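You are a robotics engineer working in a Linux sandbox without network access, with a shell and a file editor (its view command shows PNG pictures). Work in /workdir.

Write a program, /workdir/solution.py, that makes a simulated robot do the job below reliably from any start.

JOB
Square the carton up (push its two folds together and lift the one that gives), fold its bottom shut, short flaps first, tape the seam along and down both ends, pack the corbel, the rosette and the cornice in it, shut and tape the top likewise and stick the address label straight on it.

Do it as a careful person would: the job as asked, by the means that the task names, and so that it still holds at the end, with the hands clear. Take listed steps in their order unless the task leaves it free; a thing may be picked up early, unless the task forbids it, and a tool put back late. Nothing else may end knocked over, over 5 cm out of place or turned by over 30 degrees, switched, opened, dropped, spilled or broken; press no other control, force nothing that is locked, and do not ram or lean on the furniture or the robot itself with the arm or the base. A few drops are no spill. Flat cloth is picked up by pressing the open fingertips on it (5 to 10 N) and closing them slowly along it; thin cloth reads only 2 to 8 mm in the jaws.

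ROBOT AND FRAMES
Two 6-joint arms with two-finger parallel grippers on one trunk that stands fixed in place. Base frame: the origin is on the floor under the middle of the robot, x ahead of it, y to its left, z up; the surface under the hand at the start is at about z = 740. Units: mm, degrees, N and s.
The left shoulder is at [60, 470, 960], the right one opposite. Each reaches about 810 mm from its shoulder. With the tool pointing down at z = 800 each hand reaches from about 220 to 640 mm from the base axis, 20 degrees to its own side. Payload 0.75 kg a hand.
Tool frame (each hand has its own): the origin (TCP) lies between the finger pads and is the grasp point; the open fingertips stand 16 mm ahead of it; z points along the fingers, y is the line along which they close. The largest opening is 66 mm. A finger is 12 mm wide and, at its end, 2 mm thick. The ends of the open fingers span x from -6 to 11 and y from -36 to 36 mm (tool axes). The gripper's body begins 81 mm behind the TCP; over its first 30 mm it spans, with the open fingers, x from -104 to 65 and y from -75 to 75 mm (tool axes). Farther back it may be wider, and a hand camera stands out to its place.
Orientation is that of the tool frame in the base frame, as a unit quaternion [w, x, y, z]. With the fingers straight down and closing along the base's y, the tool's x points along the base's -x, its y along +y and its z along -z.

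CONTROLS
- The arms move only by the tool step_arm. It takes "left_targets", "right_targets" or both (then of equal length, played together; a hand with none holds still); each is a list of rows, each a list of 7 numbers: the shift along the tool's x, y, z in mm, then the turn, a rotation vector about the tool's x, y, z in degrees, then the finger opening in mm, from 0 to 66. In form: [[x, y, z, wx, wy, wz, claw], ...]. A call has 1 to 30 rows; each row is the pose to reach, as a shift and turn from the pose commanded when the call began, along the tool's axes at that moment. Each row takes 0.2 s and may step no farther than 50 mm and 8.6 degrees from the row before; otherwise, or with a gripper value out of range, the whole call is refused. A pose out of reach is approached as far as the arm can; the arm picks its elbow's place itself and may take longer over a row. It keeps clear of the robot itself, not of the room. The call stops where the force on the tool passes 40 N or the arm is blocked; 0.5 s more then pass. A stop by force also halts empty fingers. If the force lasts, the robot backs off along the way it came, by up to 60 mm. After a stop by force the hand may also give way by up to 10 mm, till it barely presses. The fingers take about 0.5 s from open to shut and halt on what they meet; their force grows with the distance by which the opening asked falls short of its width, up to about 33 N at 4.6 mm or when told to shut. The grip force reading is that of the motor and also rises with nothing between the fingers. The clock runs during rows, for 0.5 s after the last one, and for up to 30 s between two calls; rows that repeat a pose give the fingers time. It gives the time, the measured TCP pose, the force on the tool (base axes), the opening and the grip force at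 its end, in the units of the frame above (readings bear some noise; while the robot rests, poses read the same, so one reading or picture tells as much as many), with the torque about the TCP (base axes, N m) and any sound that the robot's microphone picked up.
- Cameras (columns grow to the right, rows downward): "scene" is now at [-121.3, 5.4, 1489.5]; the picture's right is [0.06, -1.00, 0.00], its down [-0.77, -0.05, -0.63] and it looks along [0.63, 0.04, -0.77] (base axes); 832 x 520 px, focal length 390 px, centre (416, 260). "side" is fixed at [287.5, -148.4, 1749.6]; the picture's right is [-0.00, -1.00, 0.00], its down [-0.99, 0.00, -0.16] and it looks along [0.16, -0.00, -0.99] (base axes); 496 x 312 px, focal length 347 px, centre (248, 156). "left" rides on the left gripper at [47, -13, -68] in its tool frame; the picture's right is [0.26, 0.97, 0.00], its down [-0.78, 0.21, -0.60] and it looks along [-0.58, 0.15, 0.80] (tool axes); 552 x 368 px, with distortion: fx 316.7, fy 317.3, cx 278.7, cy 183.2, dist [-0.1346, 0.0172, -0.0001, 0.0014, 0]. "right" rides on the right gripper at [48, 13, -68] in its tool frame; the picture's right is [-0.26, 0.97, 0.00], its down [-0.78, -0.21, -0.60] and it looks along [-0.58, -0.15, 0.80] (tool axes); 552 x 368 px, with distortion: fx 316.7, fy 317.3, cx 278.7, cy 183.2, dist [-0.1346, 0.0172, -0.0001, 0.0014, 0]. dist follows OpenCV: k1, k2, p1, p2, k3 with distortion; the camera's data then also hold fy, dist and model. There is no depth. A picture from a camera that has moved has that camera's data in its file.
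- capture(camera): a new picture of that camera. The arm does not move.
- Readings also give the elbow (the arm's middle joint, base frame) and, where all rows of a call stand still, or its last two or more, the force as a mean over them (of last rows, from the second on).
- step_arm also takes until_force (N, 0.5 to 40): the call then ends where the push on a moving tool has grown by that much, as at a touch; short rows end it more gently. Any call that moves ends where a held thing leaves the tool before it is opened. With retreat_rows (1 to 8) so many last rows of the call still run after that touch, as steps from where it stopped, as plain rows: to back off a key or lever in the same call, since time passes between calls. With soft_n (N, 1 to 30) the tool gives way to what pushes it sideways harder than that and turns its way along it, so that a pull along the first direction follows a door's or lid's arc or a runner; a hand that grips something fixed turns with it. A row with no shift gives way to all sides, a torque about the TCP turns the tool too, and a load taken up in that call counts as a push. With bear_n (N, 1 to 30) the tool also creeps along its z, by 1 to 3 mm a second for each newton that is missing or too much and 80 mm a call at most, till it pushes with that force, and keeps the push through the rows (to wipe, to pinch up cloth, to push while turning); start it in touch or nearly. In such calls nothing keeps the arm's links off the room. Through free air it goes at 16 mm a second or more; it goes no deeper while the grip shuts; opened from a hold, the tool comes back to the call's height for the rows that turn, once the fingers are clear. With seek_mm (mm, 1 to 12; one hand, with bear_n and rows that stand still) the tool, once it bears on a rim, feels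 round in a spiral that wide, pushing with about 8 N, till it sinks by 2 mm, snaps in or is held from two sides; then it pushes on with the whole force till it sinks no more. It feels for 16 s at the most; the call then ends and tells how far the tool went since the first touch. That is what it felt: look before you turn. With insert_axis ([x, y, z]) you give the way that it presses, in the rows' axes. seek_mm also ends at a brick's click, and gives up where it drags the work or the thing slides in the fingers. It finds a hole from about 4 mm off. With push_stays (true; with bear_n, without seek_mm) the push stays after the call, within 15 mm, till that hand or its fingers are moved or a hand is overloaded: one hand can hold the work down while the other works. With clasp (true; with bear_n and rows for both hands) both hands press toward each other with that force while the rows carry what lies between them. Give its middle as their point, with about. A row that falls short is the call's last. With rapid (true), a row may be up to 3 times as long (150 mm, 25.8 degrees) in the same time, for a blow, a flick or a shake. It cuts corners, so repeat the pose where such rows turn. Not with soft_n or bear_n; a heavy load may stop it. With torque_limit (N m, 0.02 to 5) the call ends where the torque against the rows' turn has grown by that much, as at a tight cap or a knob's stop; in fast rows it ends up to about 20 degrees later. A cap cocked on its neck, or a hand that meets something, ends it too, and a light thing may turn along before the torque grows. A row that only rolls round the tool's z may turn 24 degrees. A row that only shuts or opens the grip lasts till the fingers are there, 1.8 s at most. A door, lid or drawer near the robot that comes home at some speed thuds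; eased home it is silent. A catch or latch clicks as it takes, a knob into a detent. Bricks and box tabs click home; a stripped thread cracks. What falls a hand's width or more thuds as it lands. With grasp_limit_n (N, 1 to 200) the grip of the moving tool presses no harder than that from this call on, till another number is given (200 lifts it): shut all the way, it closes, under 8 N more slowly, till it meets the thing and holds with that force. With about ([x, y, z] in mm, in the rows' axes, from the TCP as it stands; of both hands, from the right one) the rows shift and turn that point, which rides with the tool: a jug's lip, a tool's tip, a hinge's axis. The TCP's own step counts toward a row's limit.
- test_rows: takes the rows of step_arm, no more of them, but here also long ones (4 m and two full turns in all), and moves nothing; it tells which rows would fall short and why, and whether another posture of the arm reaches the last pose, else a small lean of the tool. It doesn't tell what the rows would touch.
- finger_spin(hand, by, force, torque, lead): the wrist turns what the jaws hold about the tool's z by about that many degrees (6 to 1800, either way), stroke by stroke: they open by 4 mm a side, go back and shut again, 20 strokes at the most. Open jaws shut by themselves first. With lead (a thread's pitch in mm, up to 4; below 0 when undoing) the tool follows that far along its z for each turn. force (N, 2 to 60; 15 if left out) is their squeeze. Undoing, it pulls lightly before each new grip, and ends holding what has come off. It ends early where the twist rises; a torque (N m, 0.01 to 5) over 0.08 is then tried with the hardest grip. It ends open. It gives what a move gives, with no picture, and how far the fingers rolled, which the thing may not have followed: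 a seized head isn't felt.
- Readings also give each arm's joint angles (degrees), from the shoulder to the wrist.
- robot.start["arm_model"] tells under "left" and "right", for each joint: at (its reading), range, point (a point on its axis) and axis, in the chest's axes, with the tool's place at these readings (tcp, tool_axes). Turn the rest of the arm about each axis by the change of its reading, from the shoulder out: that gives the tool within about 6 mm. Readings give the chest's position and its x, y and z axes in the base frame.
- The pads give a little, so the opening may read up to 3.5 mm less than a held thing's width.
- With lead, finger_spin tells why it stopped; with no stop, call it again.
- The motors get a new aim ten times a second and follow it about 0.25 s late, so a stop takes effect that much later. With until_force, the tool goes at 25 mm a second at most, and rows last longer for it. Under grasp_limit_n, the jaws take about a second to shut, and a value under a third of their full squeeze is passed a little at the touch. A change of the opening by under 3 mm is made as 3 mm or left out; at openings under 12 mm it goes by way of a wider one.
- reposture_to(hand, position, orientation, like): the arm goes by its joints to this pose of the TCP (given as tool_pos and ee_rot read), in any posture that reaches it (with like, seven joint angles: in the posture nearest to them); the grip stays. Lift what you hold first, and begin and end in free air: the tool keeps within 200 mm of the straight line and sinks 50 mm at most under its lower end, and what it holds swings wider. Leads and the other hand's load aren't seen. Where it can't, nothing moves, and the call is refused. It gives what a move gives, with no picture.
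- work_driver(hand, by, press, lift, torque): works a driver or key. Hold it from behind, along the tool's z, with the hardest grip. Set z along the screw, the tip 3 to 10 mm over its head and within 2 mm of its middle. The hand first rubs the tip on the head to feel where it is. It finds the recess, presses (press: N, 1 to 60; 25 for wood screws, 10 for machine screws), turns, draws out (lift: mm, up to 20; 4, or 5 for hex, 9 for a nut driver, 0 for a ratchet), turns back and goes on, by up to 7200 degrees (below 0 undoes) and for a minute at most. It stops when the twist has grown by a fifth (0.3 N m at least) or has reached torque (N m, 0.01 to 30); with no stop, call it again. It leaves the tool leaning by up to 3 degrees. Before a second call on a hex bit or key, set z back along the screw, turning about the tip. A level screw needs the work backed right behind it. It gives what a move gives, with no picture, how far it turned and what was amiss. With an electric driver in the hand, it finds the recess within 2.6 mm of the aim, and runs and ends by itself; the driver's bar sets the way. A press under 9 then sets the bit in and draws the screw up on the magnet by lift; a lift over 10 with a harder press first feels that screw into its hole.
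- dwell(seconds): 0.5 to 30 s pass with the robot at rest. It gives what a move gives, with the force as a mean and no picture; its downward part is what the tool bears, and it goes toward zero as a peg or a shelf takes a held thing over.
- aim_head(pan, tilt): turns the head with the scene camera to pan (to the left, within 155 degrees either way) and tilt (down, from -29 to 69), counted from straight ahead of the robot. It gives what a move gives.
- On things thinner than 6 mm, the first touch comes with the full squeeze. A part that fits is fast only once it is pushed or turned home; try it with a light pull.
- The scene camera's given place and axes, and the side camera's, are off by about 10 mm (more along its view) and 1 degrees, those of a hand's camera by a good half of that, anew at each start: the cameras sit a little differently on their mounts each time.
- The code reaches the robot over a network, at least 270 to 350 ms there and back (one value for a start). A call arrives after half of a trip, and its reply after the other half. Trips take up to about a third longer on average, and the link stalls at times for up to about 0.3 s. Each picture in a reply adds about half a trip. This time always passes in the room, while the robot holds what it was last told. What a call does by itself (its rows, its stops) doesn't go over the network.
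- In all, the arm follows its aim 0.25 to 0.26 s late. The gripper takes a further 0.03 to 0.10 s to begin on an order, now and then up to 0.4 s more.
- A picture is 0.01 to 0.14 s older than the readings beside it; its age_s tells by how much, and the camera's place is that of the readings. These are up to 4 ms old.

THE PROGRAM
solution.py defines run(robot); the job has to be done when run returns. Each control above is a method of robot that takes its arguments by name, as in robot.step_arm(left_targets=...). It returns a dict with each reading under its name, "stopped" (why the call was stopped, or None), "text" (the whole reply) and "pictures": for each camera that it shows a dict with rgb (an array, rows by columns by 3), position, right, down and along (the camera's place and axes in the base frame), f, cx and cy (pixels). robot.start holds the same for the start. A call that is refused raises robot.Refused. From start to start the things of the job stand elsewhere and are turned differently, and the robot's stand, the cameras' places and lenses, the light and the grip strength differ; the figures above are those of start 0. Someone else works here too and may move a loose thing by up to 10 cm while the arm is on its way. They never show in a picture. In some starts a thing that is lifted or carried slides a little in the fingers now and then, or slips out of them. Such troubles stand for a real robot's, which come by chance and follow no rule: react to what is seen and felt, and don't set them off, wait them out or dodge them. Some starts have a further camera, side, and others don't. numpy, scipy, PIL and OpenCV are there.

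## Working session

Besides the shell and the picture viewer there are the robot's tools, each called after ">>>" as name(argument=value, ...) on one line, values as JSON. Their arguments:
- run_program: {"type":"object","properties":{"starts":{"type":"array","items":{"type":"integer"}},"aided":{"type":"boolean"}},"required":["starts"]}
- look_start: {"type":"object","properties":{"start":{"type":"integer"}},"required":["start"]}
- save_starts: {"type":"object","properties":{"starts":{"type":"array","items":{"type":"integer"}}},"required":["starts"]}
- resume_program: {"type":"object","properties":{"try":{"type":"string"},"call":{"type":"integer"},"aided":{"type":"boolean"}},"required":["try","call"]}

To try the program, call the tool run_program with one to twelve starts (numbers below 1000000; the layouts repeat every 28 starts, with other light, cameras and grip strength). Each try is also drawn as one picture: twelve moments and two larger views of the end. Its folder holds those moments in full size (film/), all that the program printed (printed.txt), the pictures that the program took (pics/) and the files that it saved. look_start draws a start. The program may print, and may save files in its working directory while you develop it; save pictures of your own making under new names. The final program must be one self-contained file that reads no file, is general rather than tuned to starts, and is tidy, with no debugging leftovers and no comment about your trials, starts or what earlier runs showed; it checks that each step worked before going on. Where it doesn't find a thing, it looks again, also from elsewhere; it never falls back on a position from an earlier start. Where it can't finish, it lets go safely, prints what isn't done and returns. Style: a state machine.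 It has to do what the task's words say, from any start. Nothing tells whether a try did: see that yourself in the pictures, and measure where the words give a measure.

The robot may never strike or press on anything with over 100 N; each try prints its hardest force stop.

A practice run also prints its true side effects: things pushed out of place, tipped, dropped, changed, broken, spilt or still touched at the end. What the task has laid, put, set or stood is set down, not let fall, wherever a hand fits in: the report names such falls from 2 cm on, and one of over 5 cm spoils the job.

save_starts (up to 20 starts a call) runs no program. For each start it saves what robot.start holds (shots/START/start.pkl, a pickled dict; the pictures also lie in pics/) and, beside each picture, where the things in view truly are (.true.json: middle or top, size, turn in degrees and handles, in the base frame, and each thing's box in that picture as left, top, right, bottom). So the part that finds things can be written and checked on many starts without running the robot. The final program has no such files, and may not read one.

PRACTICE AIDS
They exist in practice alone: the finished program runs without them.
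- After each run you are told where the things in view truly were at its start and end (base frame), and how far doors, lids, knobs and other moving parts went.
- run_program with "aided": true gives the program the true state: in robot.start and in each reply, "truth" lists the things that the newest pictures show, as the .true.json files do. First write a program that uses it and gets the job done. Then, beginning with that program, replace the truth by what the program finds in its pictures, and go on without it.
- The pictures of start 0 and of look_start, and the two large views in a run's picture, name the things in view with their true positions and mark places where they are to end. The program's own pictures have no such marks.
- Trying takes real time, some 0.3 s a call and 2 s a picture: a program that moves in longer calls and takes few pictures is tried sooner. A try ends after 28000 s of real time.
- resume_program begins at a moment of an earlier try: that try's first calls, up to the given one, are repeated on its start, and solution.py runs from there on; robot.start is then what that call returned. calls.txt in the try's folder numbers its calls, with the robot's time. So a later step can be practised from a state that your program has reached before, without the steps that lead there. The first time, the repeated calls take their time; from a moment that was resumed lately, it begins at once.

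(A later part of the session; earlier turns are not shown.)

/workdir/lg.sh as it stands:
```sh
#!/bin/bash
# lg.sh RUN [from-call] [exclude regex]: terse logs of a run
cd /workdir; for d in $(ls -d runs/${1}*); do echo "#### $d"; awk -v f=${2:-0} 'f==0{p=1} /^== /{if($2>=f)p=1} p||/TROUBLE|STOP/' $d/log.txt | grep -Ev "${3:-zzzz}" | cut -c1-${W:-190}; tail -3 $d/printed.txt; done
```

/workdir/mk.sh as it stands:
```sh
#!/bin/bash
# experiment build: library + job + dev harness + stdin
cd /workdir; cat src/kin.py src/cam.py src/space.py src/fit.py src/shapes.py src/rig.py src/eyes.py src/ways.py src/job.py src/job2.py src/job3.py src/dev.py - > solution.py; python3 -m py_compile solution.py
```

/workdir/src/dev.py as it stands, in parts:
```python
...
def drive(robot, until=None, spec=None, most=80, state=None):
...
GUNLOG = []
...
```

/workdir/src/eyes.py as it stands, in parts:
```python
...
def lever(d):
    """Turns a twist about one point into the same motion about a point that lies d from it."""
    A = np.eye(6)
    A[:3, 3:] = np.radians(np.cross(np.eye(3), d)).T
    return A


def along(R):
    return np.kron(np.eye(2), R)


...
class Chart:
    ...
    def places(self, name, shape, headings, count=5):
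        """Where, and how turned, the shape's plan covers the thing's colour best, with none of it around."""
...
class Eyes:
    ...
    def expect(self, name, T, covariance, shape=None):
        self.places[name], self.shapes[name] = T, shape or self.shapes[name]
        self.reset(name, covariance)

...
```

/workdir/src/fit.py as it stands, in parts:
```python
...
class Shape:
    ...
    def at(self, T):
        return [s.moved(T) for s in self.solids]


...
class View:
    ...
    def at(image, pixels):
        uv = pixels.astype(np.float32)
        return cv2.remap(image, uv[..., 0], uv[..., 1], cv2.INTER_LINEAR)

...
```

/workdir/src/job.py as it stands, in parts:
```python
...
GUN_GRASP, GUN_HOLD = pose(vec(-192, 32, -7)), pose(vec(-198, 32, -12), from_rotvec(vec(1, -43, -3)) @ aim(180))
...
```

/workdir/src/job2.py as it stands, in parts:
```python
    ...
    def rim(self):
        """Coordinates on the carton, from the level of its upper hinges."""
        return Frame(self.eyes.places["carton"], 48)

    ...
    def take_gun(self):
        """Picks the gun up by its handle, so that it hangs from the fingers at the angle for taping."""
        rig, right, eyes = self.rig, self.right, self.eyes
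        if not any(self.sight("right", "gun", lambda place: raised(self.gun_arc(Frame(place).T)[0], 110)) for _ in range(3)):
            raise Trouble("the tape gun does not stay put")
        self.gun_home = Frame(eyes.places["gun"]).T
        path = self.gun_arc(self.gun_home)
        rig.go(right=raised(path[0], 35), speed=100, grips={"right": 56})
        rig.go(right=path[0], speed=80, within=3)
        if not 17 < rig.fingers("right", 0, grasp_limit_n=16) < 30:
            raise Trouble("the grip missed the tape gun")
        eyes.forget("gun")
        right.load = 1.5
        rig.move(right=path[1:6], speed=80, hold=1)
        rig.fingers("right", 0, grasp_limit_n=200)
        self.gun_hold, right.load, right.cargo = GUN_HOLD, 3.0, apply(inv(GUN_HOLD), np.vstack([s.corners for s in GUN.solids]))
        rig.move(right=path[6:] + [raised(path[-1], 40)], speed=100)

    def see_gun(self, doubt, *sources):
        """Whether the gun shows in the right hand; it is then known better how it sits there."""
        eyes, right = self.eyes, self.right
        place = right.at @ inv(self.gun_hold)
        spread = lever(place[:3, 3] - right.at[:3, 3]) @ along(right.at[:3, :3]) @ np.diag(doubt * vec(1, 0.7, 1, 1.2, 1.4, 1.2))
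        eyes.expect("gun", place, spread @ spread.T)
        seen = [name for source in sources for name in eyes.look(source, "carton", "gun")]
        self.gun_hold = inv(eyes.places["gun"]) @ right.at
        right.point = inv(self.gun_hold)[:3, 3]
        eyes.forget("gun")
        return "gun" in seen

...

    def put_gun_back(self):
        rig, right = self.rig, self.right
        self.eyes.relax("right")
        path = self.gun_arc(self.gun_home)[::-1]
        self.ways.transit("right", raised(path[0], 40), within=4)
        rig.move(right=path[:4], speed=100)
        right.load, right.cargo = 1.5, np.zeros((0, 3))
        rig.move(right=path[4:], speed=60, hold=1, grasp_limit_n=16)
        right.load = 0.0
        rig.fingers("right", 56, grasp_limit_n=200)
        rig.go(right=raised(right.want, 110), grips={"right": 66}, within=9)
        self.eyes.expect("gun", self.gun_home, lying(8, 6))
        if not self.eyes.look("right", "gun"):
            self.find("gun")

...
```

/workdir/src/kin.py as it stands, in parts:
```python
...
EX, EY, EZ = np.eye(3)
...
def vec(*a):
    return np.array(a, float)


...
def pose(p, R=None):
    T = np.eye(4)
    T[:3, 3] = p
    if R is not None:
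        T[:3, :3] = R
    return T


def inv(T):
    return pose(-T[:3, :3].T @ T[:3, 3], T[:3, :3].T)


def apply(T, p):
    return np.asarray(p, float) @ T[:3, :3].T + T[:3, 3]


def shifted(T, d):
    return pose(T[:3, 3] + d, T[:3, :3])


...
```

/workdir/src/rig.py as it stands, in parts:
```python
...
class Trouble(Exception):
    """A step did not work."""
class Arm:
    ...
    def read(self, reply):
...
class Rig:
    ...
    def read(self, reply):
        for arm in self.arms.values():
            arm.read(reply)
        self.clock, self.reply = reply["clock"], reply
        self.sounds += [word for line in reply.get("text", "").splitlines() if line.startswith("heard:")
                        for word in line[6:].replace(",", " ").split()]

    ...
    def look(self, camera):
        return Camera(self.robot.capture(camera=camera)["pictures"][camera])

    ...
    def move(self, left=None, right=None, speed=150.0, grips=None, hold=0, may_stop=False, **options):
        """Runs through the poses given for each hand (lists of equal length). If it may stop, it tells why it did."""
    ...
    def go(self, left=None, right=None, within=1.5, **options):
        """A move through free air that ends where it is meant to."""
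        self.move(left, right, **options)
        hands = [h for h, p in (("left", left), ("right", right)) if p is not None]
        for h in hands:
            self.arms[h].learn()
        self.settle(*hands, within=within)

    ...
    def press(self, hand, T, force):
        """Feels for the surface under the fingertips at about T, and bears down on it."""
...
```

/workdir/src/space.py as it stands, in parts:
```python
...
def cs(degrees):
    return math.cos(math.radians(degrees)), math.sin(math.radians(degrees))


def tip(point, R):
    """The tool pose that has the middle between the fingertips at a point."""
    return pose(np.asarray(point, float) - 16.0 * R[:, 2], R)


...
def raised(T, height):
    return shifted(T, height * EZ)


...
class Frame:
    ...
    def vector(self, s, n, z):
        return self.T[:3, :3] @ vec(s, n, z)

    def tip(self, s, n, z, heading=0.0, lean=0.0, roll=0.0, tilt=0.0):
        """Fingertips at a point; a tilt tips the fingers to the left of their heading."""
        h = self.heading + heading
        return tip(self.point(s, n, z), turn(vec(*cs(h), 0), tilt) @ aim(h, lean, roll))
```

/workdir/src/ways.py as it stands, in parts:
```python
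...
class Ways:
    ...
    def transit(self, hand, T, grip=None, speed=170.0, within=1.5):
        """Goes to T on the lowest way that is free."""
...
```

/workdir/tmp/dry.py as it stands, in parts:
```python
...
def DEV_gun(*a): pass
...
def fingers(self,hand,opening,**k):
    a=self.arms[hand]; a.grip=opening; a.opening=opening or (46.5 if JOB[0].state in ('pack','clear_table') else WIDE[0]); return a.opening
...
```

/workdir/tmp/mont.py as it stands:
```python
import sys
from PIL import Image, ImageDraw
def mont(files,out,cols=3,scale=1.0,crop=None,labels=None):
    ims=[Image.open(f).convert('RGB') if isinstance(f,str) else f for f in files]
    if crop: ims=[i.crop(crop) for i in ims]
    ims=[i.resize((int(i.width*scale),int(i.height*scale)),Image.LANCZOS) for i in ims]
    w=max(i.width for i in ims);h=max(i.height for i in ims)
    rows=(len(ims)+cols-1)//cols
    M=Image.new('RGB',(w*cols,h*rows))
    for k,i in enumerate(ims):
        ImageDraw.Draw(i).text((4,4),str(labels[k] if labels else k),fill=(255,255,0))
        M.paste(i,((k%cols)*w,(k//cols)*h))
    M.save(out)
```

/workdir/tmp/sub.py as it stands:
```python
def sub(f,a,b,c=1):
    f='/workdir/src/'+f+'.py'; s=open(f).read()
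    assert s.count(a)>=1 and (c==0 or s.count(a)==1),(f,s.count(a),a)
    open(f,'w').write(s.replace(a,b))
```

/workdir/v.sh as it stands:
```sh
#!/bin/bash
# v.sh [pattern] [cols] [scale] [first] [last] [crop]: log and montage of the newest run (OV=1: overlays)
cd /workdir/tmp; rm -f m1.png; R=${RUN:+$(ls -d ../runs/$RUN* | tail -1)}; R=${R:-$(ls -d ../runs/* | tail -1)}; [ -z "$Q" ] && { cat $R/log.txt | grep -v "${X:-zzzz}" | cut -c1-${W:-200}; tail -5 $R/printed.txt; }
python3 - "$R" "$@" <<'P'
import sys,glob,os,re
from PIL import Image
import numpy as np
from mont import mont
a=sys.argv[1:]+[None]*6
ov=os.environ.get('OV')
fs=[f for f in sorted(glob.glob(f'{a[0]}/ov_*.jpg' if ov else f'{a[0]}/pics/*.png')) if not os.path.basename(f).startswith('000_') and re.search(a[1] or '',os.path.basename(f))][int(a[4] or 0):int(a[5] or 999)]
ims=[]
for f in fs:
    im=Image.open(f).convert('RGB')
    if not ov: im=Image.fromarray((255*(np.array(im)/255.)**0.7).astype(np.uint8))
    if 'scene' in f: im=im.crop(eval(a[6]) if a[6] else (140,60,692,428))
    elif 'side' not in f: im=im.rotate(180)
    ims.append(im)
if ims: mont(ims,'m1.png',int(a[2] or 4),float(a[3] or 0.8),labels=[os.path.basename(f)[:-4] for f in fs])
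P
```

```bash
cd /workdir && W=135 ./lg.sh 070 0 'carton ok' | sed 's/b\[[^]]*\]//; s/ t90 L=8.?\? / /'; Q=1 ./v.sh scene 3 1.6 -6 999 "(280,130,520,340)"
```

```text
#### runs/070_start17
resumed /workdir/runs/068_start17/mark_0595.pkl
  598 r gun ok q0.67 n107 at(552 -472 769) h12 tw(1 4 -1 0 0 0) err(0 -4 0) -1
  609 s gun ok q0.77 n57 at(487 -243 856) h143 tw(-3 -7 -10 -1 -1 3) err(4 -1 -6) -2
  610 l gun ok q0.61 n39 at(477 -238 855) h143 tw(-11 3 -1 0 0 2) err(-6 4 -5) -2
   611 want(0) true(152 -11 18) read(145 -12 13) psi-27 hold(-202 32 -14)(4 -41 -4) est(5 -41 -7) rip snap c(327 -197 790) y140.0
   617 want(121 -27 -30) true(123 10 -28) read(111 0 -30) psi-30 hold(-201 34 -14)(3 -44 -6) est(5 -41 -7)  c(327 -197 790) y140.0
   619 want(121 -27 -30) true(121 11 -26) read(113 -2 -28) psi-27 hold(-202 34 -15)(3 -45 -9) est(5 -41 -7) rip c(327 -197 790) y140.0
   621 want(121 -3 -30) true(117 13 3) read(109 0 0) psi-28 hold(-201 35 -15)(2 -45 -9) est(5 -41 -7) rip c(327 -197 790) y140.0
   623 want(121 8 -32) true(102 15 16) read(91 0 17) psi-31 hold(-201 33 -14)(2 -46 -9) est(5 -41 -7)  c(327 -197 790) y140.0
   625 want(92 8 -28) true(99 13 10) read(90 0 8) psi-26 hold(-201 34 -15)(3 -45 -9) est(5 -41 -7)  c(327 -197 790) y140.0
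   627 want(92 20 0) true(105 7 28) read(89 -1 22) psi2 hold(-201 34 -15)(3 -44 -8) est(5 -41 -7)  c(327 -197 790) y140.0
   629 want(90 11 0) true(104 2 13) read(91 -8 6) psi2 hold(-201 34 -15)(1 -44 -7) est(5 -41 -7)  c(327 -197 790) y140.0
  630 s gun ok q0.63 n31 at(461 -204 847) h-25 tw(23 -4 -1 0 -3 -3) err(6 -2 -8) -1
  631 l gun ok q0.70 n48 at(451 -197 848) h-22 tw(-11 7 2 -1 -2 1) err(-4 4 -6) -3
   633 want(85 11 0) true(91 -6 10) read(87 1 7) psi-3 hold(-201 35 -15)(6 -43 -8) est(1 -44 -9) rip c(327 -197 790) y140.0
   635 want(40 11 -6) true(50 -31 10) read(44 -2 7) psi-9 hold(-202 39 -15)(22 -39 -13) est(1 -44 -9) rip c(327 -197 790) y140.0
  636 s gun ok q0.73 n36 at(412 -165 847) h137 tw(5 -1 3 2 0 -1) err(12 7 -6) -7
  637 l gun ok q0.63 n48 at(411 -167 846) h140 tw(-2 -3 -1 -1 0 1) err(11 5 -7) -6
  touch 643 left True at-T (1 -1 14) tip (369 -59 858) bias (-4 -6 5 0 -3 -4) F (-3 2 17)
   646 want(0 11 6) true(-5 -5 10) read(-1 0 7) psi2 hold(-200 32 -15)(1 -43 -4) est(2 -44 -8) rip rip c(327 -197 790) y140.0
  647 s gun ok q0.52 n25 at(373 -131 847) h-46 tw(-1 2 0 1 0 0) err(5 3 -6) -4
   649 want(-45 11 12) true(-44 -5 10) read(-42 3 7) psi9 hold(-200 31 -14)(2 -42 -5) est(2 -45 -8) rip c(327 -197 790) y140.0
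  650 s gun ok q0.52 n19 at(352 -107 846) h-40 tw(7 -5 1 0 -2 1) err(14 1 -6) -6
   652 want(-90 11 18) true(-97 -7 10) read(-87 2 6) psi14 hold(-199 32 -14)(2 -42 -5) est(2 -46 -10) rip c(327 -197 790) y140.0
  653 s gun NO q0.43 n8 at(310 -73 846) h-43 tw(3 -2 1 0 -1 0) err(13 0 -7) -6
   655 want(-122 11 40) true(-143 -15 4) read(-129 -1 3) psi33 hold(-197 31 -15)(3 -41 -5) est(2 -46 -10)  c(327 -197 790) y140.0
   657 want(-138 -20 56) true(-156 -12 -22) read(-141 5 -20) psi50 hold(-197 31 -15)(3 -40 -5) est(2 -46 -10)  c(327 -197 790) y140.0
   660 want(-121 -20 56) true(-120 -14 -22) read(-102 5 -17) psi52 hold(-197 31 -15)(3 -40 -4) est(2 -46 -10)  c(327 -197 790) y140.0
   662 want(-138 -32 56) true(-159 -12 -36) read(-141 3 -32) psi49 hold(-196 31 -15)(2 -41 -4) est(2 -46 -10)  c(327 -197 790) y140.0
   664 want(-121 -32 56) true(-120 -11 -35) read(-102 5 -29) psi52 hold(-197 31 -15)(3 -40 -4) est(2 -46 -10)  c(327 -197 790) y140.0
TROUBLE Trouble('the roller does not come down the end') tape_top:1903 tape:1749
bias scene [  1.6  -4.3 -12.2   0.   -0.1  -0.8] left [-1.8 -1.8  3.7  0.3 -2.5 -3.8] right [ 1.3  0.6  1.4 -0.9 -1.   4.7] cpu 7
```

View /workdir/tmp/m1.png

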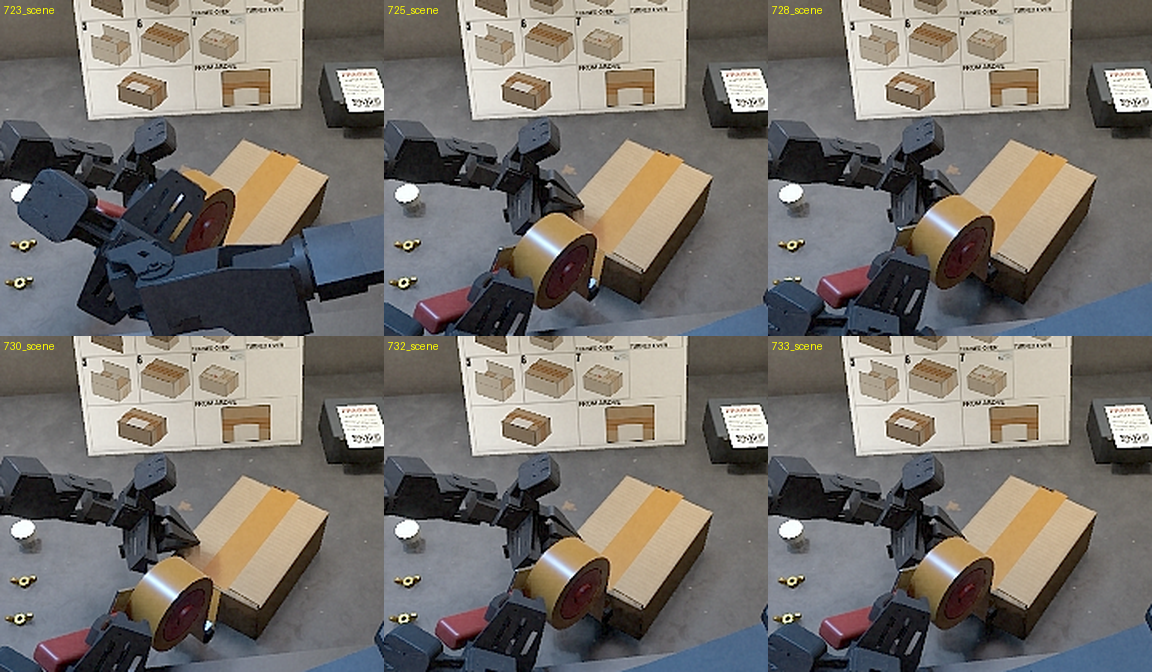

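```bash
cd /workdir && python3 - <<'E'
exec(open('tmp/sub.py').read())
s=open('src/job2.py').read()
a=s.index('    def see_gun'); b=s.index('    def put_gun_back')
s=s[:a]+'''    def hold_gun(self, place):
        self.gun_hold = inv(place) @ self.right.at
        self.right.point = inv(self.gun_hold)[:3, 3]

    def see_gun(self, doubt, sure, *sources):
        """Whether the gun shows in the right hand; it is then known better how it sits there.

        The roller's place is taken as known along the direction sure.
        """
        eyes, right = self.eyes, self.right
        place, sure = right.at @ inv(self.gun_hold), np.r_[sure, 0, 0, 0]
        spread = lever(place[:3, 3] - right.at[:3, 3]) @ along(right.at[:3, :3]) @ np.diag(doubt * vec(1, 0.7, 1, 1.2, 1.4, 1.2))
        P = spread @ spread.T
        eyes.expect("gun", place, P - np.outer(P @ sure, P @ sure) / (sure @ P @ sure + 2))
        seen = [name for source in sources for name in eyes.look(source, "carton", "gun")]
        self.hold_gun(eyes.places.pop("gun"))
        return "gun" in seen

    def tape(self):
        """Rolls the tape up the far end, along the seam and down the near end, and tears it off."""
        rig, left, right, lag = self.rig, self.left, self.right, np.zeros(3)

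        def gun(s, z, pitch):
            """The roller at a point over the seam, the gun pitched from straight down toward the far end."""
            c, k = cs(pitch)
            return self.rim().T @ pose(vec(s, 0, 3 + z) - lag, np.c_[(k, 0, -c), (c, 0, k), (0, -1, 0)]) @ self.gun_hold

        def roller():
            return apply(inv(self.rim().T) @ right.at, right.point) - 3 * EZ

        def roll(push, *stations, **options):
            right.push, rig.sounds = self.rim().vector(*push), []
            rig.move(right=[gun(*station) for station in stations], **options)
            DEV_gun(self, self.rim(), roller(), stations[-1])
            return rig.sounds

        def feel(push, station, way):
            """Bears on a face, which tells by how much the gun gives in the fingers."""
            roll(push, station, speed=40, hold=2)
            miss = (vec(station[0], 0, station[1]) - roller()) @ push / (way @ push)
            self.hold_gun(shifted(right.at @ inv(self.gun_hold), self.rim().vector(*way) * np.clip(miss, -22, 22)))

        def steer(sure, *sources):
            """Looks where the roller is, to keep it on the seam."""
            lag[1] = np.clip(lag[1] + 0.6 * roller()[1], -15, 15)
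            self.see_gun(2.5, self.rim().vector(*sure), *sources)

        def lay(push, start, end):
            """Rolls along a face; where that pays no tape out, again and harder."""
            for more in (1.0, 1.35, 1.7):
                roll(more * vec(*push), start, speed=40, hold=1)
                begin = roller()
                if "rip" in roll(more * vec(*push), end, speed=40):
                    return begin
            raise Trouble("the tape does not stick")
        self.take_gun()
        self.ways.transit("right", gun(150, 22, -28), within=3)
        if not self.see_gun(4, np.zeros(3), "scene", "left"):
            raise Trouble("the tape gun is not in the hand")
        rig.go(right=gun(140, -25, -30))
        feel((-3.5, 0, 0), (121, -27, -30), vec(1, 0, -0.5))
        steer(EX, "scene", "left")
        wall = lay((-6, 0, 0), (121, -27, -30), (121, -3, -30))[0]
        for height in range(8, 41, 7):
            roll((-6, 0, 0), (121, height, -32), speed=40, hold=1)
            if roller()[0] < wall - 14:
                break
        else:
            raise Trouble("the roller does not come over the edge")
        roll((0, 0, 0), (92, height, -28), speed=180)
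        roll((0, 0, 0), (92, 20, 0), speed=100)
        feel((0, 0, -4), (90, 11, 0), EZ)
        steer(EZ, "scene", "left")
        lay((0, 0, -5), (85, 11, 0), (40, 11, -6))
        steer(EZ, "scene", "left")
        left.push = np.zeros(3)
        rig.move(self.rim().tip(-60, 0, 25, 0, 32), speed=60)
        rig.go([self.rim().tip(-60, 50, 25, 0, 32), self.rim().tip(-55, 52, 22, -50, 55)], grips={"left": 0})
        rig.press("left", self.rim().tip(-55, 52, 8, -50, 55), 13)
        for s, pitch in ((0, 6), (-45, 12)):
            roll((0, 0, -5), (s, 11, pitch), speed=50)
            steer(EZ, "scene")
        roll((0, 0, -5), (-90, 11, 18), speed=50)
        roll((0, 0, -3), (-115, 11, 40), speed=40)
        lag[:] = 0
        roll((0, 0, 0), (-132, 8, 52), (-132, -20, 56), speed=60)
        self.see_gun(3, 0.4 * EZ, "scene")
        rig.go(right=gun(-132, -20, 56), speed=60, within=4)
        feel((4, 0, 0), (-121, -20, 56), EX)
        if lay((9, 0, 0), (-121, -20, 56), (-121, -44, 56))[0] > -95:
            raise Trouble("the roller has not come down the end")
        roll((9, 0, 0), (-121, -62, 56), speed=40)
        roll((0, 0, 0), (-135, -60, 45), (-170, 10, 20), (-140, 90, 0), speed=60)
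        left.push, right.point = np.zeros(3), np.zeros(3)
        rig.move(raised(left.want, 60), speed=100)
        self.put_gun_back()

'''+s[b:]
open('src/job2.py','w').write(s)
sub('job2','''        self.gun_hold, right.load, right.cargo = GUN_HOLD, 3.0,''','''        self.gun_hold, right.load, right.cargo = GUN_HOLD, 3.0,''')
E
./mk.sh <<'E'
def run(robot):
    GUNLOG.append(1)
    job=drive(robot, until='take_label')
    job.rig.look('scene')
E
```

```text
(no output)
```

>>> resume_program(try="runs/068_start17", call=595, aided=true)

```text
start 17: the program ran to its end; ended at 1227 s after 75 calls; force stops 0; side effects: sample carton back top is still touched; carton taper is still touched; picture: runs/071_start17/film.png
truly, at the start (base frame, mm): carton middle [397.0, -106.0, 742.0], turned -80.0 degrees; corbel middle [592.0, 59.0, 765.0], turned -117.0 degrees; carton inside top [355.0, -113.0, 818.0], turned -80.0 degrees; rosette middle [294.0, 133.0, 751.0], turned -31.0 degrees; cornice middle [418.0, 132.0, 757.0], turned 150.0 degrees; address label middle [627.0, -389.0, 815.0], turned -93.0 degrees; carton back bottom flap middle [339.0, -269.0, 751.0], turned to 0.0 degrees (shut 90.0, open 0.0); carton back wall middle [424.0, -253.0, 751.0], turned to 178.0 degrees (shut 90.0, open 0.0); carton front bottom flap middle [312.0, -121.0, 742.0], turned to 0.0 degrees (shut 90.0, open 0.0); carton left bottom flap middle [310.0, -91.0, 748.0], turned to 0.0 degrees (shut 90.0, open 0.0); carton left wall middle [391.0, -76.0, 748.0], turned to 2.0 degrees (shut 90.0, open 0.0); carton back top flap middle [509.0, -238.0, 751.0], turned to 0.0 degrees (shut 90.0, open 0.0); carton front top flap middle [482.0, -90.0,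 742.0], turned to 0.0 degrees (shut 90.0, open 0.0); carton left top flap middle [472.0, -61.0, 748.0], turned to 0.0 degrees (shut 90.0, open 0.0); brass wing nut middle [320.0, 228.0, 750.0], turned -90.0 degrees; red tape gun middle [404.0, -468.0, 769.0], turned 8.0 degrees
truly, at the end (base frame, mm): carton middle [327.0, -198.0, 790.0], turned 140.0 degrees; address label middle [627.0, -389.0, 815.0], turned -93.0 degrees; carton right top flap middle [323.0, -91.0, 829.0], turned to 97.9 degrees (shut 90.0, open 0.0); carton back top flap middle [397.0, -106.0, 838.0], turned to 90.3 degrees (shut 90.0, open 0.0); red tape gun middle [227.0, -23.0, 943.0], turned -65.0 degrees; carton back wall middle [422.0, -77.0, 790.0], turned to 92.5 degrees (shut 90.0, open 0.0); carton right wall middle [293.0, -68.0, 790.0], turned to 87.5 degrees (shut 90.0, open 0.0); carton front top flap middle [352.0, -169.0, 838.0], turned to 90.0 degrees (shut 90.0, open 0.0); carton left top flap middle [426.0, -183.0, 834.0], turned to 90.0 degrees (shut 90.0, open 0.0); carton left wall middle [456.0, -206.0, 790.0], turned to 87.5 degrees (shut 90.0, open 0.0); brass wing nut middle [390.0, 228.0, 750.0], turned -90.0 degrees; brass wing nut middle [320.0, 228.0, 750.0], turned -90.0 degrees; push knob middle [475.0, 230.0, 763.0], turned -90.0 degrees; cheek block middle [310.0, 298.0, 760.0], turned -90.0 degrees; green pillar middle [405.0, 300.0, 789.0], turned -90.0 degrees; carton leaflet middle [768.0, -81.0, 873.0], turned -92.0 degrees
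truly, parts that move: carton back bottom flap turns from 90 (shut) to 0 (open) degrees: 0 at the start, 0 to 0 on the way, 0 at the end; carton back wall turns from 90 (shut) to 0 (open) degrees: 178 at the start, 92.4 to 178 on the way, 92.5 at the end; carton front bottom flap turns from 90 (shut) to 0 (open) degrees: 0 at the start, 0 to 0 on the way, 0 at the end; carton left bottom flap turns from 90 (shut) to 0 (open) degrees: 0 at the start, 0 to 0 on the way, 0 at the end; carton left wall turns from 90 (shut) to 0 (open) degrees: 2 at the start, 2 to 87.6 on the way, 87.5 at the end; carton back top flap turns from 90 (shut) to 0 (open) degrees: 0 at the start, 0 to 90.4 on the way, 90.3 at the end; carton front top flap turns from 90 (shut) to 0 (open) degrees: 0 at the start, 0 to 90.3 on the way, 90 at the end; carton left top flap turns from 90 (shut) to 0 (open) degrees: 0 at the start, 0 to 90 on the way, 90 at the end
```

```bash
cd /workdir && W=125 ./lg.sh 071 0 'carton ok' | sed 's/b\[[^]]*\]//; s/ t90 L=8.?\? / /'; Q=1 ./v.sh scene 3 1.6 -6 999 "(280,130,520,340)"
```

```text
#### runs/071_start17
resumed /workdir/runs/068_start17/mark_0595.pkl
  598 r gun ok q0.67 n107 at(552 -472 769) h12 tw(1 4 -1 0 0 0) err(0 -4 0) -1
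  609 s gun ok q0.74 n52 at(489 -243 854) h141 tw(-1 -9 -12 -1 -3 4) err(3 0 -5) -1
  610 l gun ok q0.64 n42 at(480 -240 854) h142 tw(-10 2 -1 1 0 1) err(-6 4 -5) -1
   614 want(121 -27 -30) true(122 5 -26) read(113 -2 -29) psi-31 hold(-201 35 -15)(6 -44 -7) est(5 -41 -8)  c(327 -197 790) y
  615 s gun ok q0.78 n42 at(471 -209 811) h137 tw(7 6 2 1 -1 -1) err(0 1 -5) -1
  616 l gun ok q0.66 n90 at(472 -208 812) h135 tw(0 1 3 1 -2 0) err(1 2 -5) -1
   618 want(121 -27 -30) true(122 4 -30) read(113 1 -28) psi-27 hold(-201 35 -15)(4 -45 -11) est(5 -44 -8) rip c(327 -197 790
   620 want(121 -3 -30) true(122 5 -9) read(113 1 -6) psi-27 hold(-201 35 -15)(4 -46 -11) est(5 -44 -8) rip c(327 -197 790) y
   622 want(121 8 -32) true(96 8 13) read(87 4 17) psi-33 hold(-201 34 -15)(5 -46 -10) est(5 -44 -8) rip c(327 -197 790) y140
   624 want(92 8 -28) true(97 3 9) read(91 2 11) psi-27 hold(-202 35 -16)(5 -45 -10) est(5 -44 -8)  c(327 -197 790) y140.0
   626 want(92 20 0) true(96 -5 27) read(90 3 23) psi2 hold(-201 35 -16)(7 -43 -11) est(5 -44 -8)  c(327 -197 790) y140.0
   628 want(90 11 0) true(97 -12 11) read(91 -7 7) psi2 hold(-201 34 -16)(5 -43 -10) est(5 -44 -8)  c(327 -197 790) y140.0
  629 s gun ok q0.66 n34 at(438 -202 853) h-118 tw(-1 -3 0 -1 1 -1) err(-2 3 0) -1
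  630 l gun ok q0.62 n45 at(440 -202 853) h-110 tw(1 -1 -1 0 0 0) err(2 2 -1) -2
   632 want(85 11 0) true(91 -5 11) read(93 2 9) psi1 hold(-200 35 -15)(4 -42 -8) est(4 -43 -8) rip c(327 -197 790) y140.0
   634 want(40 11 -6) true(40 -4 10) read(45 0 7) psi-7 hold(-201 32 -14)(-3 -41 -4) est(4 -43 -8) rip c(327 -197 790) y140.0
  635 s gun ok q0.69 n31 at(403 -170 849) h175 tw(-7 -6 -1 -2 2 0) err(0 -7 -3) -7
  636 l gun ok q0.65 n49 at(394 -166 848) h-178 tw(-9 4 -1 -1 0 1) err(-9 -3 -4) -9
  touch 640 left True at-T (1 -2 11) tip (369 -61 858) bias (-4 -6 5 0 -3 -4) F (1 0 13)
   643 want(0 11 6) true(7 -9 11) read(1 0 4) psi4 hold(-200 32 -15)(5 -38 -7) est(5 -40 -9) rip c(327 -197 790) y140.0
  644 s gun ok q0.55 n25 at(383 -140 846) h-40 tw(7 -6 0 0 -2 3) err(8 5 -7) -6
   646 want(-45 11 12) true(-47 -8 11) read(-44 1 3) psi8 hold(-199 32 -15)(6 -38 -7) est(6 -41 -12)  c(327 -197 790) y140.0
  647 s gun ok q0.52 n17 at(352 -108 846) h-39 tw(9 -5 0 0 -2 3) err(18 1 -8) -9
    648 heard: snap tape_top:1907 tape:1746 roll:1696
   649 want(-90 11 18) true(-108 -9 10) read(-95 0 2) psi11 hold(-198 31 -14)(4 -38 -7) est(9 -43 -14) snap c(327 -197 790) y
   651 want(-115 11 40) true(-141 -10 5) read(-124 3 1) psi32 hold(-197 31 -14)(3 -37 -6) est(9 -43 -14)  c(327 -197 790) y14
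   653 want(-132 -20 56) true(-159 -12 -26) read(-136 5 -20) psi47 hold(-197 31 -15)(5 -36 -5) est(9 -43 -14)  c(327 -197 790
  654 s gun ok q0.54 n22 at(269 -42 822) h-47 tw(-7 -1 -1 2 -2 -9) err(22 -3 5) -8
   657 want(-121 -20 56) true(-123 -12 -24) read(-105 3 -19) psi49 hold(-197 31 -15)(5 -36 -5) est(1 -38 -12)  c(327 -197 790
   659 want(-121 -20 56) true(-122 -19 -33) read(-101 3 -16) psi43 hold(-196 30 -14)(1 -31 3) est(1 -38 -12)  c(327 -197 790)
   661 want(-121 -44 56) true(-122 -21 -34) read(-101 13 -16) psi46 hold(-197 31 -14)(0 -28 3) est(1 -38 -12)  c(327 -197 790
   663 want(-121 -20 56) true(-123 -24 -32) read(-97 5 -13) psi42 hold(-196 30 -14)(0 -29 4) est(1 -38 -12)  c(327 -197 790) 
   665 want(-121 -44 56) true(-122 -23 -34) read(-96 14 -14) psi45 hold(-196 31 -14)(-3 -26 4) est(1 -38 -12)  c(327 -197 790
   667 want(-121 -20 56) true(-125 -36 -32) read(-84 5 -6) psi39 hold(-196 31 -14)(-4 -23 8) est(1 -38 -12)  c(327 -198 790) 
   669 want(-121 -44 56) true(-125 -38 -34) read(-84 16 -9) psi42 hold(-196 31 -14)(-8 -19 8) est(1 -38 -12)  c(327 -198 790)
TROUBLE Trouble('the tape does not stick') tape_top:1907 tape:1753 lay:1718
bias scene [  2.   -5.8 -12.4  -0.   -0.1  -0.7] left [-1.7 -2.6  3.7  0.3 -2.6 -3.8] right [ 1.4  0.2  1.4 -0.9 -1.   4.7] c
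```

View /workdir/tmp/m1.png

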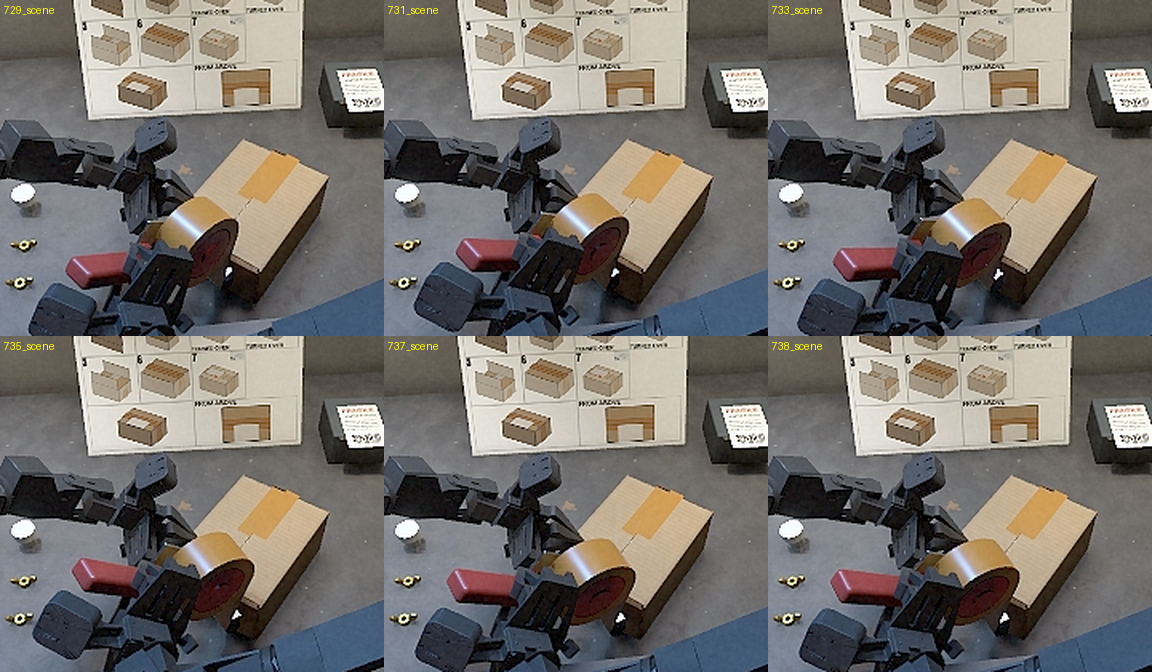

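>>> resume_program(try="runs/068_start17", call=595, aided=true)

```text
start 17: the program ran to its end; ended at 1247 s after 88 calls; force stops 0; side effects: sample carton back top is still touched; carton taper is still touched; picture: runs/072_start17/film.png
truly, at the start (base frame, mm): carton middle [397.0, -106.0, 742.0], turned -80.0 degrees; corbel middle [592.0, 59.0, 765.0], turned -117.0 degrees; carton inside top [355.0, -113.0, 818.0], turned -80.0 degrees; rosette middle [294.0, 133.0, 751.0], turned -31.0 degrees; cornice middle [418.0, 132.0, 757.0], turned 150.0 degrees; address label middle [627.0, -389.0, 815.0], turned -93.0 degrees; carton back bottom flap middle [339.0, -269.0, 751.0], turned to 0.0 degrees (shut 90.0, open 0.0); carton back wall middle [424.0, -253.0, 751.0], turned to 178.0 degrees (shut 90.0, open 0.0); carton front bottom flap middle [312.0, -121.0, 742.0], turned to 0.0 degrees (shut 90.0, open 0.0); carton left bottom flap middle [310.0, -91.0, 748.0], turned to 0.0 degrees (shut 90.0, open 0.0); carton left wall middle [391.0, -76.0, 748.0], turned to 2.0 degrees (shut 90.0, open 0.0); carton back top flap middle [509.0, -238.0, 751.0], turned to 0.0 degrees (shut 90.0, open 0.0); carton front top flap middle [482.0, -90.0, 742.0], turned to 0.0 degrees (shut 90.0, open 0.0); carton left top flap middle [472.0, -61.0, 748.0], turned to 0.0 degrees (shut 90.0, open 0.0); brass wing nut middle [320.0, 228.0, 750.0], turned -90.0 degrees; red tape gun middle [404.0, -468.0, 769.0], turned 8.0 degrees
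truly, at the end (base frame, mm): carton middle [327.0, -198.0, 790.0], turned 140.0 degrees; address label middle [627.0, -389.0, 815.0], turned -93.0 degrees; carton right top flap middle [323.0, -91.0, 829.0], turned to 98.0 degrees (shut 90.0, open 0.0); carton back top flap middle [397.0, -106.0, 838.0], turned to 90.3 degrees (shut 90.0, open 0.0); red tape gun middle [208.0, -21.0, 892.0], turned -70.0 degrees; carton back wall middle [422.0, -76.0, 790.0], turned to 92.5 degrees (shut 90.0, open 0.0); carton right wall middle [293.0, -68.0, 790.0], turned to 87.5 degrees (shut 90.0, open 0.0); carton front top flap middle [352.0, -168.0, 838.0], turned to 90.1 degrees (shut 90.0, open 0.0); carton left top flap middle [426.0, -183.0, 834.0], turned to 90.0 degrees (shut 90.0, open 0.0); carton left wall middle [456.0, -206.0, 790.0], turned to 87.5 degrees (shut 90.0, open 0.0); brass wing nut middle [320.0, 228.0, 750.0], turned -90.0 degrees; brass wing nut middle [390.0, 228.0, 750.0], turned -90.0 degrees; push knob middle [475.0, 230.0, 763.0], turned -90.0 degrees; cheek block middle [310.0, 298.0, 760.0], turned -90.0 degrees; green pillar middle [405.0, 300.0, 789.0], turned -90.0 degrees; cheek block middle [310.0, 360.0, 760.0], turned -90.0 degrees
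truly, parts that move: carton back bottom flap turns from 90 (shut) to 0 (open) degrees: 0 at the start, 0 to 0 on the way, 0 at the end; carton back wall turns from 90 (shut) to 0 (open) degrees: 178 at the start, 92.4 to 178 on the way, 92.5 at the end; carton front bottom flap turns from 90 (shut) to 0 (open) degrees: 0 at the start, 0 to 0 on the way, 0 at the end; carton left bottom flap turns from 90 (shut) to 0 (open) degrees: 0 at the start, 0 to 0 on the way, 0 at the end; carton left wall turns from 90 (shut) to 0 (open) degrees: 2 at the start, 2 to 87.6 on the way, 87.5 at the end; carton back top flap turns from 90 (shut) to 0 (open) degrees: 0 at the start, 0 to 90.4 on the way, 90.3 at the end; carton front top flap turns from 90 (shut) to 0 (open) degrees: 0 at the start, 0 to 90.3 on the way, 90.1 at the end; carton left top flap turns from 90 (shut) to 0 (open) degrees: 0 at the start, 0 to 90.1 on the way, 90 at the end
```

```bash
cd /workdir && W=118 ./lg.sh 072 0 'carton ok' | sed 's/b\[[^]]*\]//; s/ t90 L=8.?\? / /'; Q=1 ./v.sh scene 3 1.6 -6 999 "(280,130,520,340)"
```

```text
#### runs/072_start17
resumed /workdir/runs/068_start17/mark_0595.pkl
  598 r gun ok q0.68 n107 at(553 -472 769) h12 tw(1 4 0 0 0 0) err(1 -4 0) -1
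  612 s gun ok q0.80 n58 at(483 -240 854) h143 tw(-3 -6 -9 -1 -1 3) err(2 -3 -6) -2
  613 l gun ok q0.61 n46 at(470 -231 856) h143 tw(-14 7 0 2 2 1) err(-12 6 -4) -2
   619 want(121 -30 -30) true(123 5 -29) read(109 0 -31) psi-30 hold(-201 34 -12)(3 -42 -4) est(4 -41 -3)  c(327 -197 
  620 s gun ok q0.76 n41 at(469 -211 809) h140 tw(5 3 5 0 0 -1) err(-2 0 -5) -2
  621 l gun ok q0.63 n58 at(468 -211 812) h140 tw(-2 0 6 -1 0 0) err(-3 0 -2) -2
   623 want(121 -30 -30) true(124 6 -29) read(116 -2 -32) psi-26 hold(-201 34 -13)(1 -44 -7) est(3 -41 -3) rip c(327 -
   625 want(121 -6 -30) true(123 7 -7) read(112 -1 -8) psi-24 hold(-201 34 -13)(1 -44 -10) est(3 -41 -3) rip c(327 -19
   627 want(121 7 -32) true(99 9 11) read(89 2 12) psi-28 hold(-202 34 -13)(2 -44 -10) est(3 -41 -3) rip c(327 -197 79
   629 want(92 7 -28) true(94 12 11) read(89 2 7) psi-23 hold(-202 33 -13)(0 -45 -7) est(3 -41 -3)  c(327 -197 790) y1
   631 want(92 20 0) true(87 7 28) read(88 4 22) psi3 hold(-202 33 -14)(1 -43 -6) est(3 -41 -3)  c(327 -197 790) y140.
   633 want(90 11 0) true(87 -3 13) read(89 -4 7) psi4 hold(-202 35 -14)(1 -42 -6) est(3 -41 -3)  c(327 -197 790) y140
  634 s gun ok q0.63 n29 at(437 -190 853) h159 tw(-2 7 0 1 1 0) err(-1 4 -2) -6
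  635 l gun ok q0.57 n47 at(434 -186 855) h114 tw(-5 4 3 0 -2 0) err(-5 7 0) -5
   637 want(88 11 0) true(84 -1 11) read(90 0 7) psi3 hold(-201 34 -14)(1 -43 -5) est(4 -43 -2) rip c(327 -197 790) y1
   639 want(40 11 -6) true(35 -1 11) read(43 0 10) psi-3 hold(-201 33 -13)(0 -43 -4) est(4 -43 -2) rip c(327 -197 790)
  touch 644 left True at-T (1 -1 5) tip (369 -61 857) bias (-3 -7 4 0 -2 -4) F (1 -2 14)
   647 want(40 11 -6) true(35 1 10) read(40 -1 10) psi-3 hold(-202 33 -13)(-3 -43 -3) est(4 -43 -2)  c(327 -197 790) y
   649 want(0 11 6) true(-6 -7 11) read(0 1 11) psi9 hold(-200 32 -14)(2 -41 -5) est(4 -43 -2) rip rip c(327 -197 790)
   651 want(0 11 6) true(-6 -7 11) read(0 1 11) psi9 hold(-200 32 -14)(2 -41 -5) est(4 -43 -2)  c(327 -197 790) y140.0
   653 want(-42 11 12) true(-44 -5 10) read(-37 2 11) psi15 hold(-200 32 -13)(1 -41 -4) est(4 -43 -2) rip c(327 -197 7
   655 want(-42 11 12) true(-43 -5 10) read(-38 2 11) psi16 hold(-200 31 -13)(0 -40 -4) est(4 -43 -2)  c(327 -197 790)
   657 want(-82 11 18) true(-82 -7 10) read(-76 2 11) psi22 hold(-199 31 -13)(1 -40 -4) est(4 -43 -2) rip c(327 -197 7
   659 want(-82 11 18) true(-84 -6 10) read(-76 2 11) psi22 hold(-199 31 -13)(1 -40 -4) est(4 -43 -2)  c(327 -197 790)
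   661 want(-98 11 20) true(-98 -8 11) read(-92 1 11) psi24 hold(-199 31 -13)(1 -40 -4) est(4 -43 -2) rip c(327 -197 7
   663 want(-107 11 20) true(-105 -7 11) read(-99 2 11) psi24 hold(-198 31 -13)(2 -40 -5) est(4 -43 -2)  c(327 -197 79
   665 want(-116 11 20) true(-127 -11 -1) read(-120 -5 0) psi22 hold(-198 31 -13)(0 -41 -4) est(4 -43 -2)  c(327 -197 
   667 want(-132 -20 62) true(-142 -11 -27) read(-134 5 -22) psi63 hold(-196 31 -14)(3 -38 -4) est(4 -43 -2)  c(327 -1
   670 want(-121 -20 62) true(-123 -17 -30) read(-113 3 -22) psi63 hold(-197 30 -14)(2 -37 -3) est(4 -43 -2)  c(327 -1
   672 want(-121 -20 62) true(-122 -25 -36) read(-115 1 -23) psi61 hold(-197 31 -14)(2 -35 -1) est(4 -43 -2)  c(327 -1
   674 want(-121 -42 62) true(-122 -35 -58) read(-115 2 -41) psi60 hold(-197 31 -13)(-1 -30 1) est(4 -43 -2)  c(327 -1
   676 want(-121 -20 62) true(-122 -44 -43) read(-109 2 -23) psi58 hold(-197 30 -12)(-3 -27 3) est(4 -43 -2)  c(327 -1
   678 want(-121 -42 62) true(-123 -53 -63) read(-116 1 -41) psi56 hold(-196 31 -12)(-3 -24 4) est(4 -43 -2)  c(327 -1
   680 want(-121 -20 62) true(-126 -54 -57) read(-108 1 -27) psi51 hold(-196 30 -12)(-4 -22 7) est(4 -43 -2)  c(327 -1
    681 heard: snap tape_top:1913 tape:1758 lay:1720 roll:1696
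   682 want(-121 -42 62) true(-125 -64 -71) read(-115 2 -41) psi51 hold(-196 31 -11)(-7 -17 8) est(4 -43 -2) snap c(32
TROUBLE Trouble('the tape does not stick') tape_top:1913 tape:1758 lay:1722
bias scene [  3.5  -5.2 -13.2  -0.   -0.1  -0.7] left [-1.6 -3.   3.6  0.3 -2.5 -3.8] right [ 0.9 -0.3  1.3 -0.9 -1.  
```

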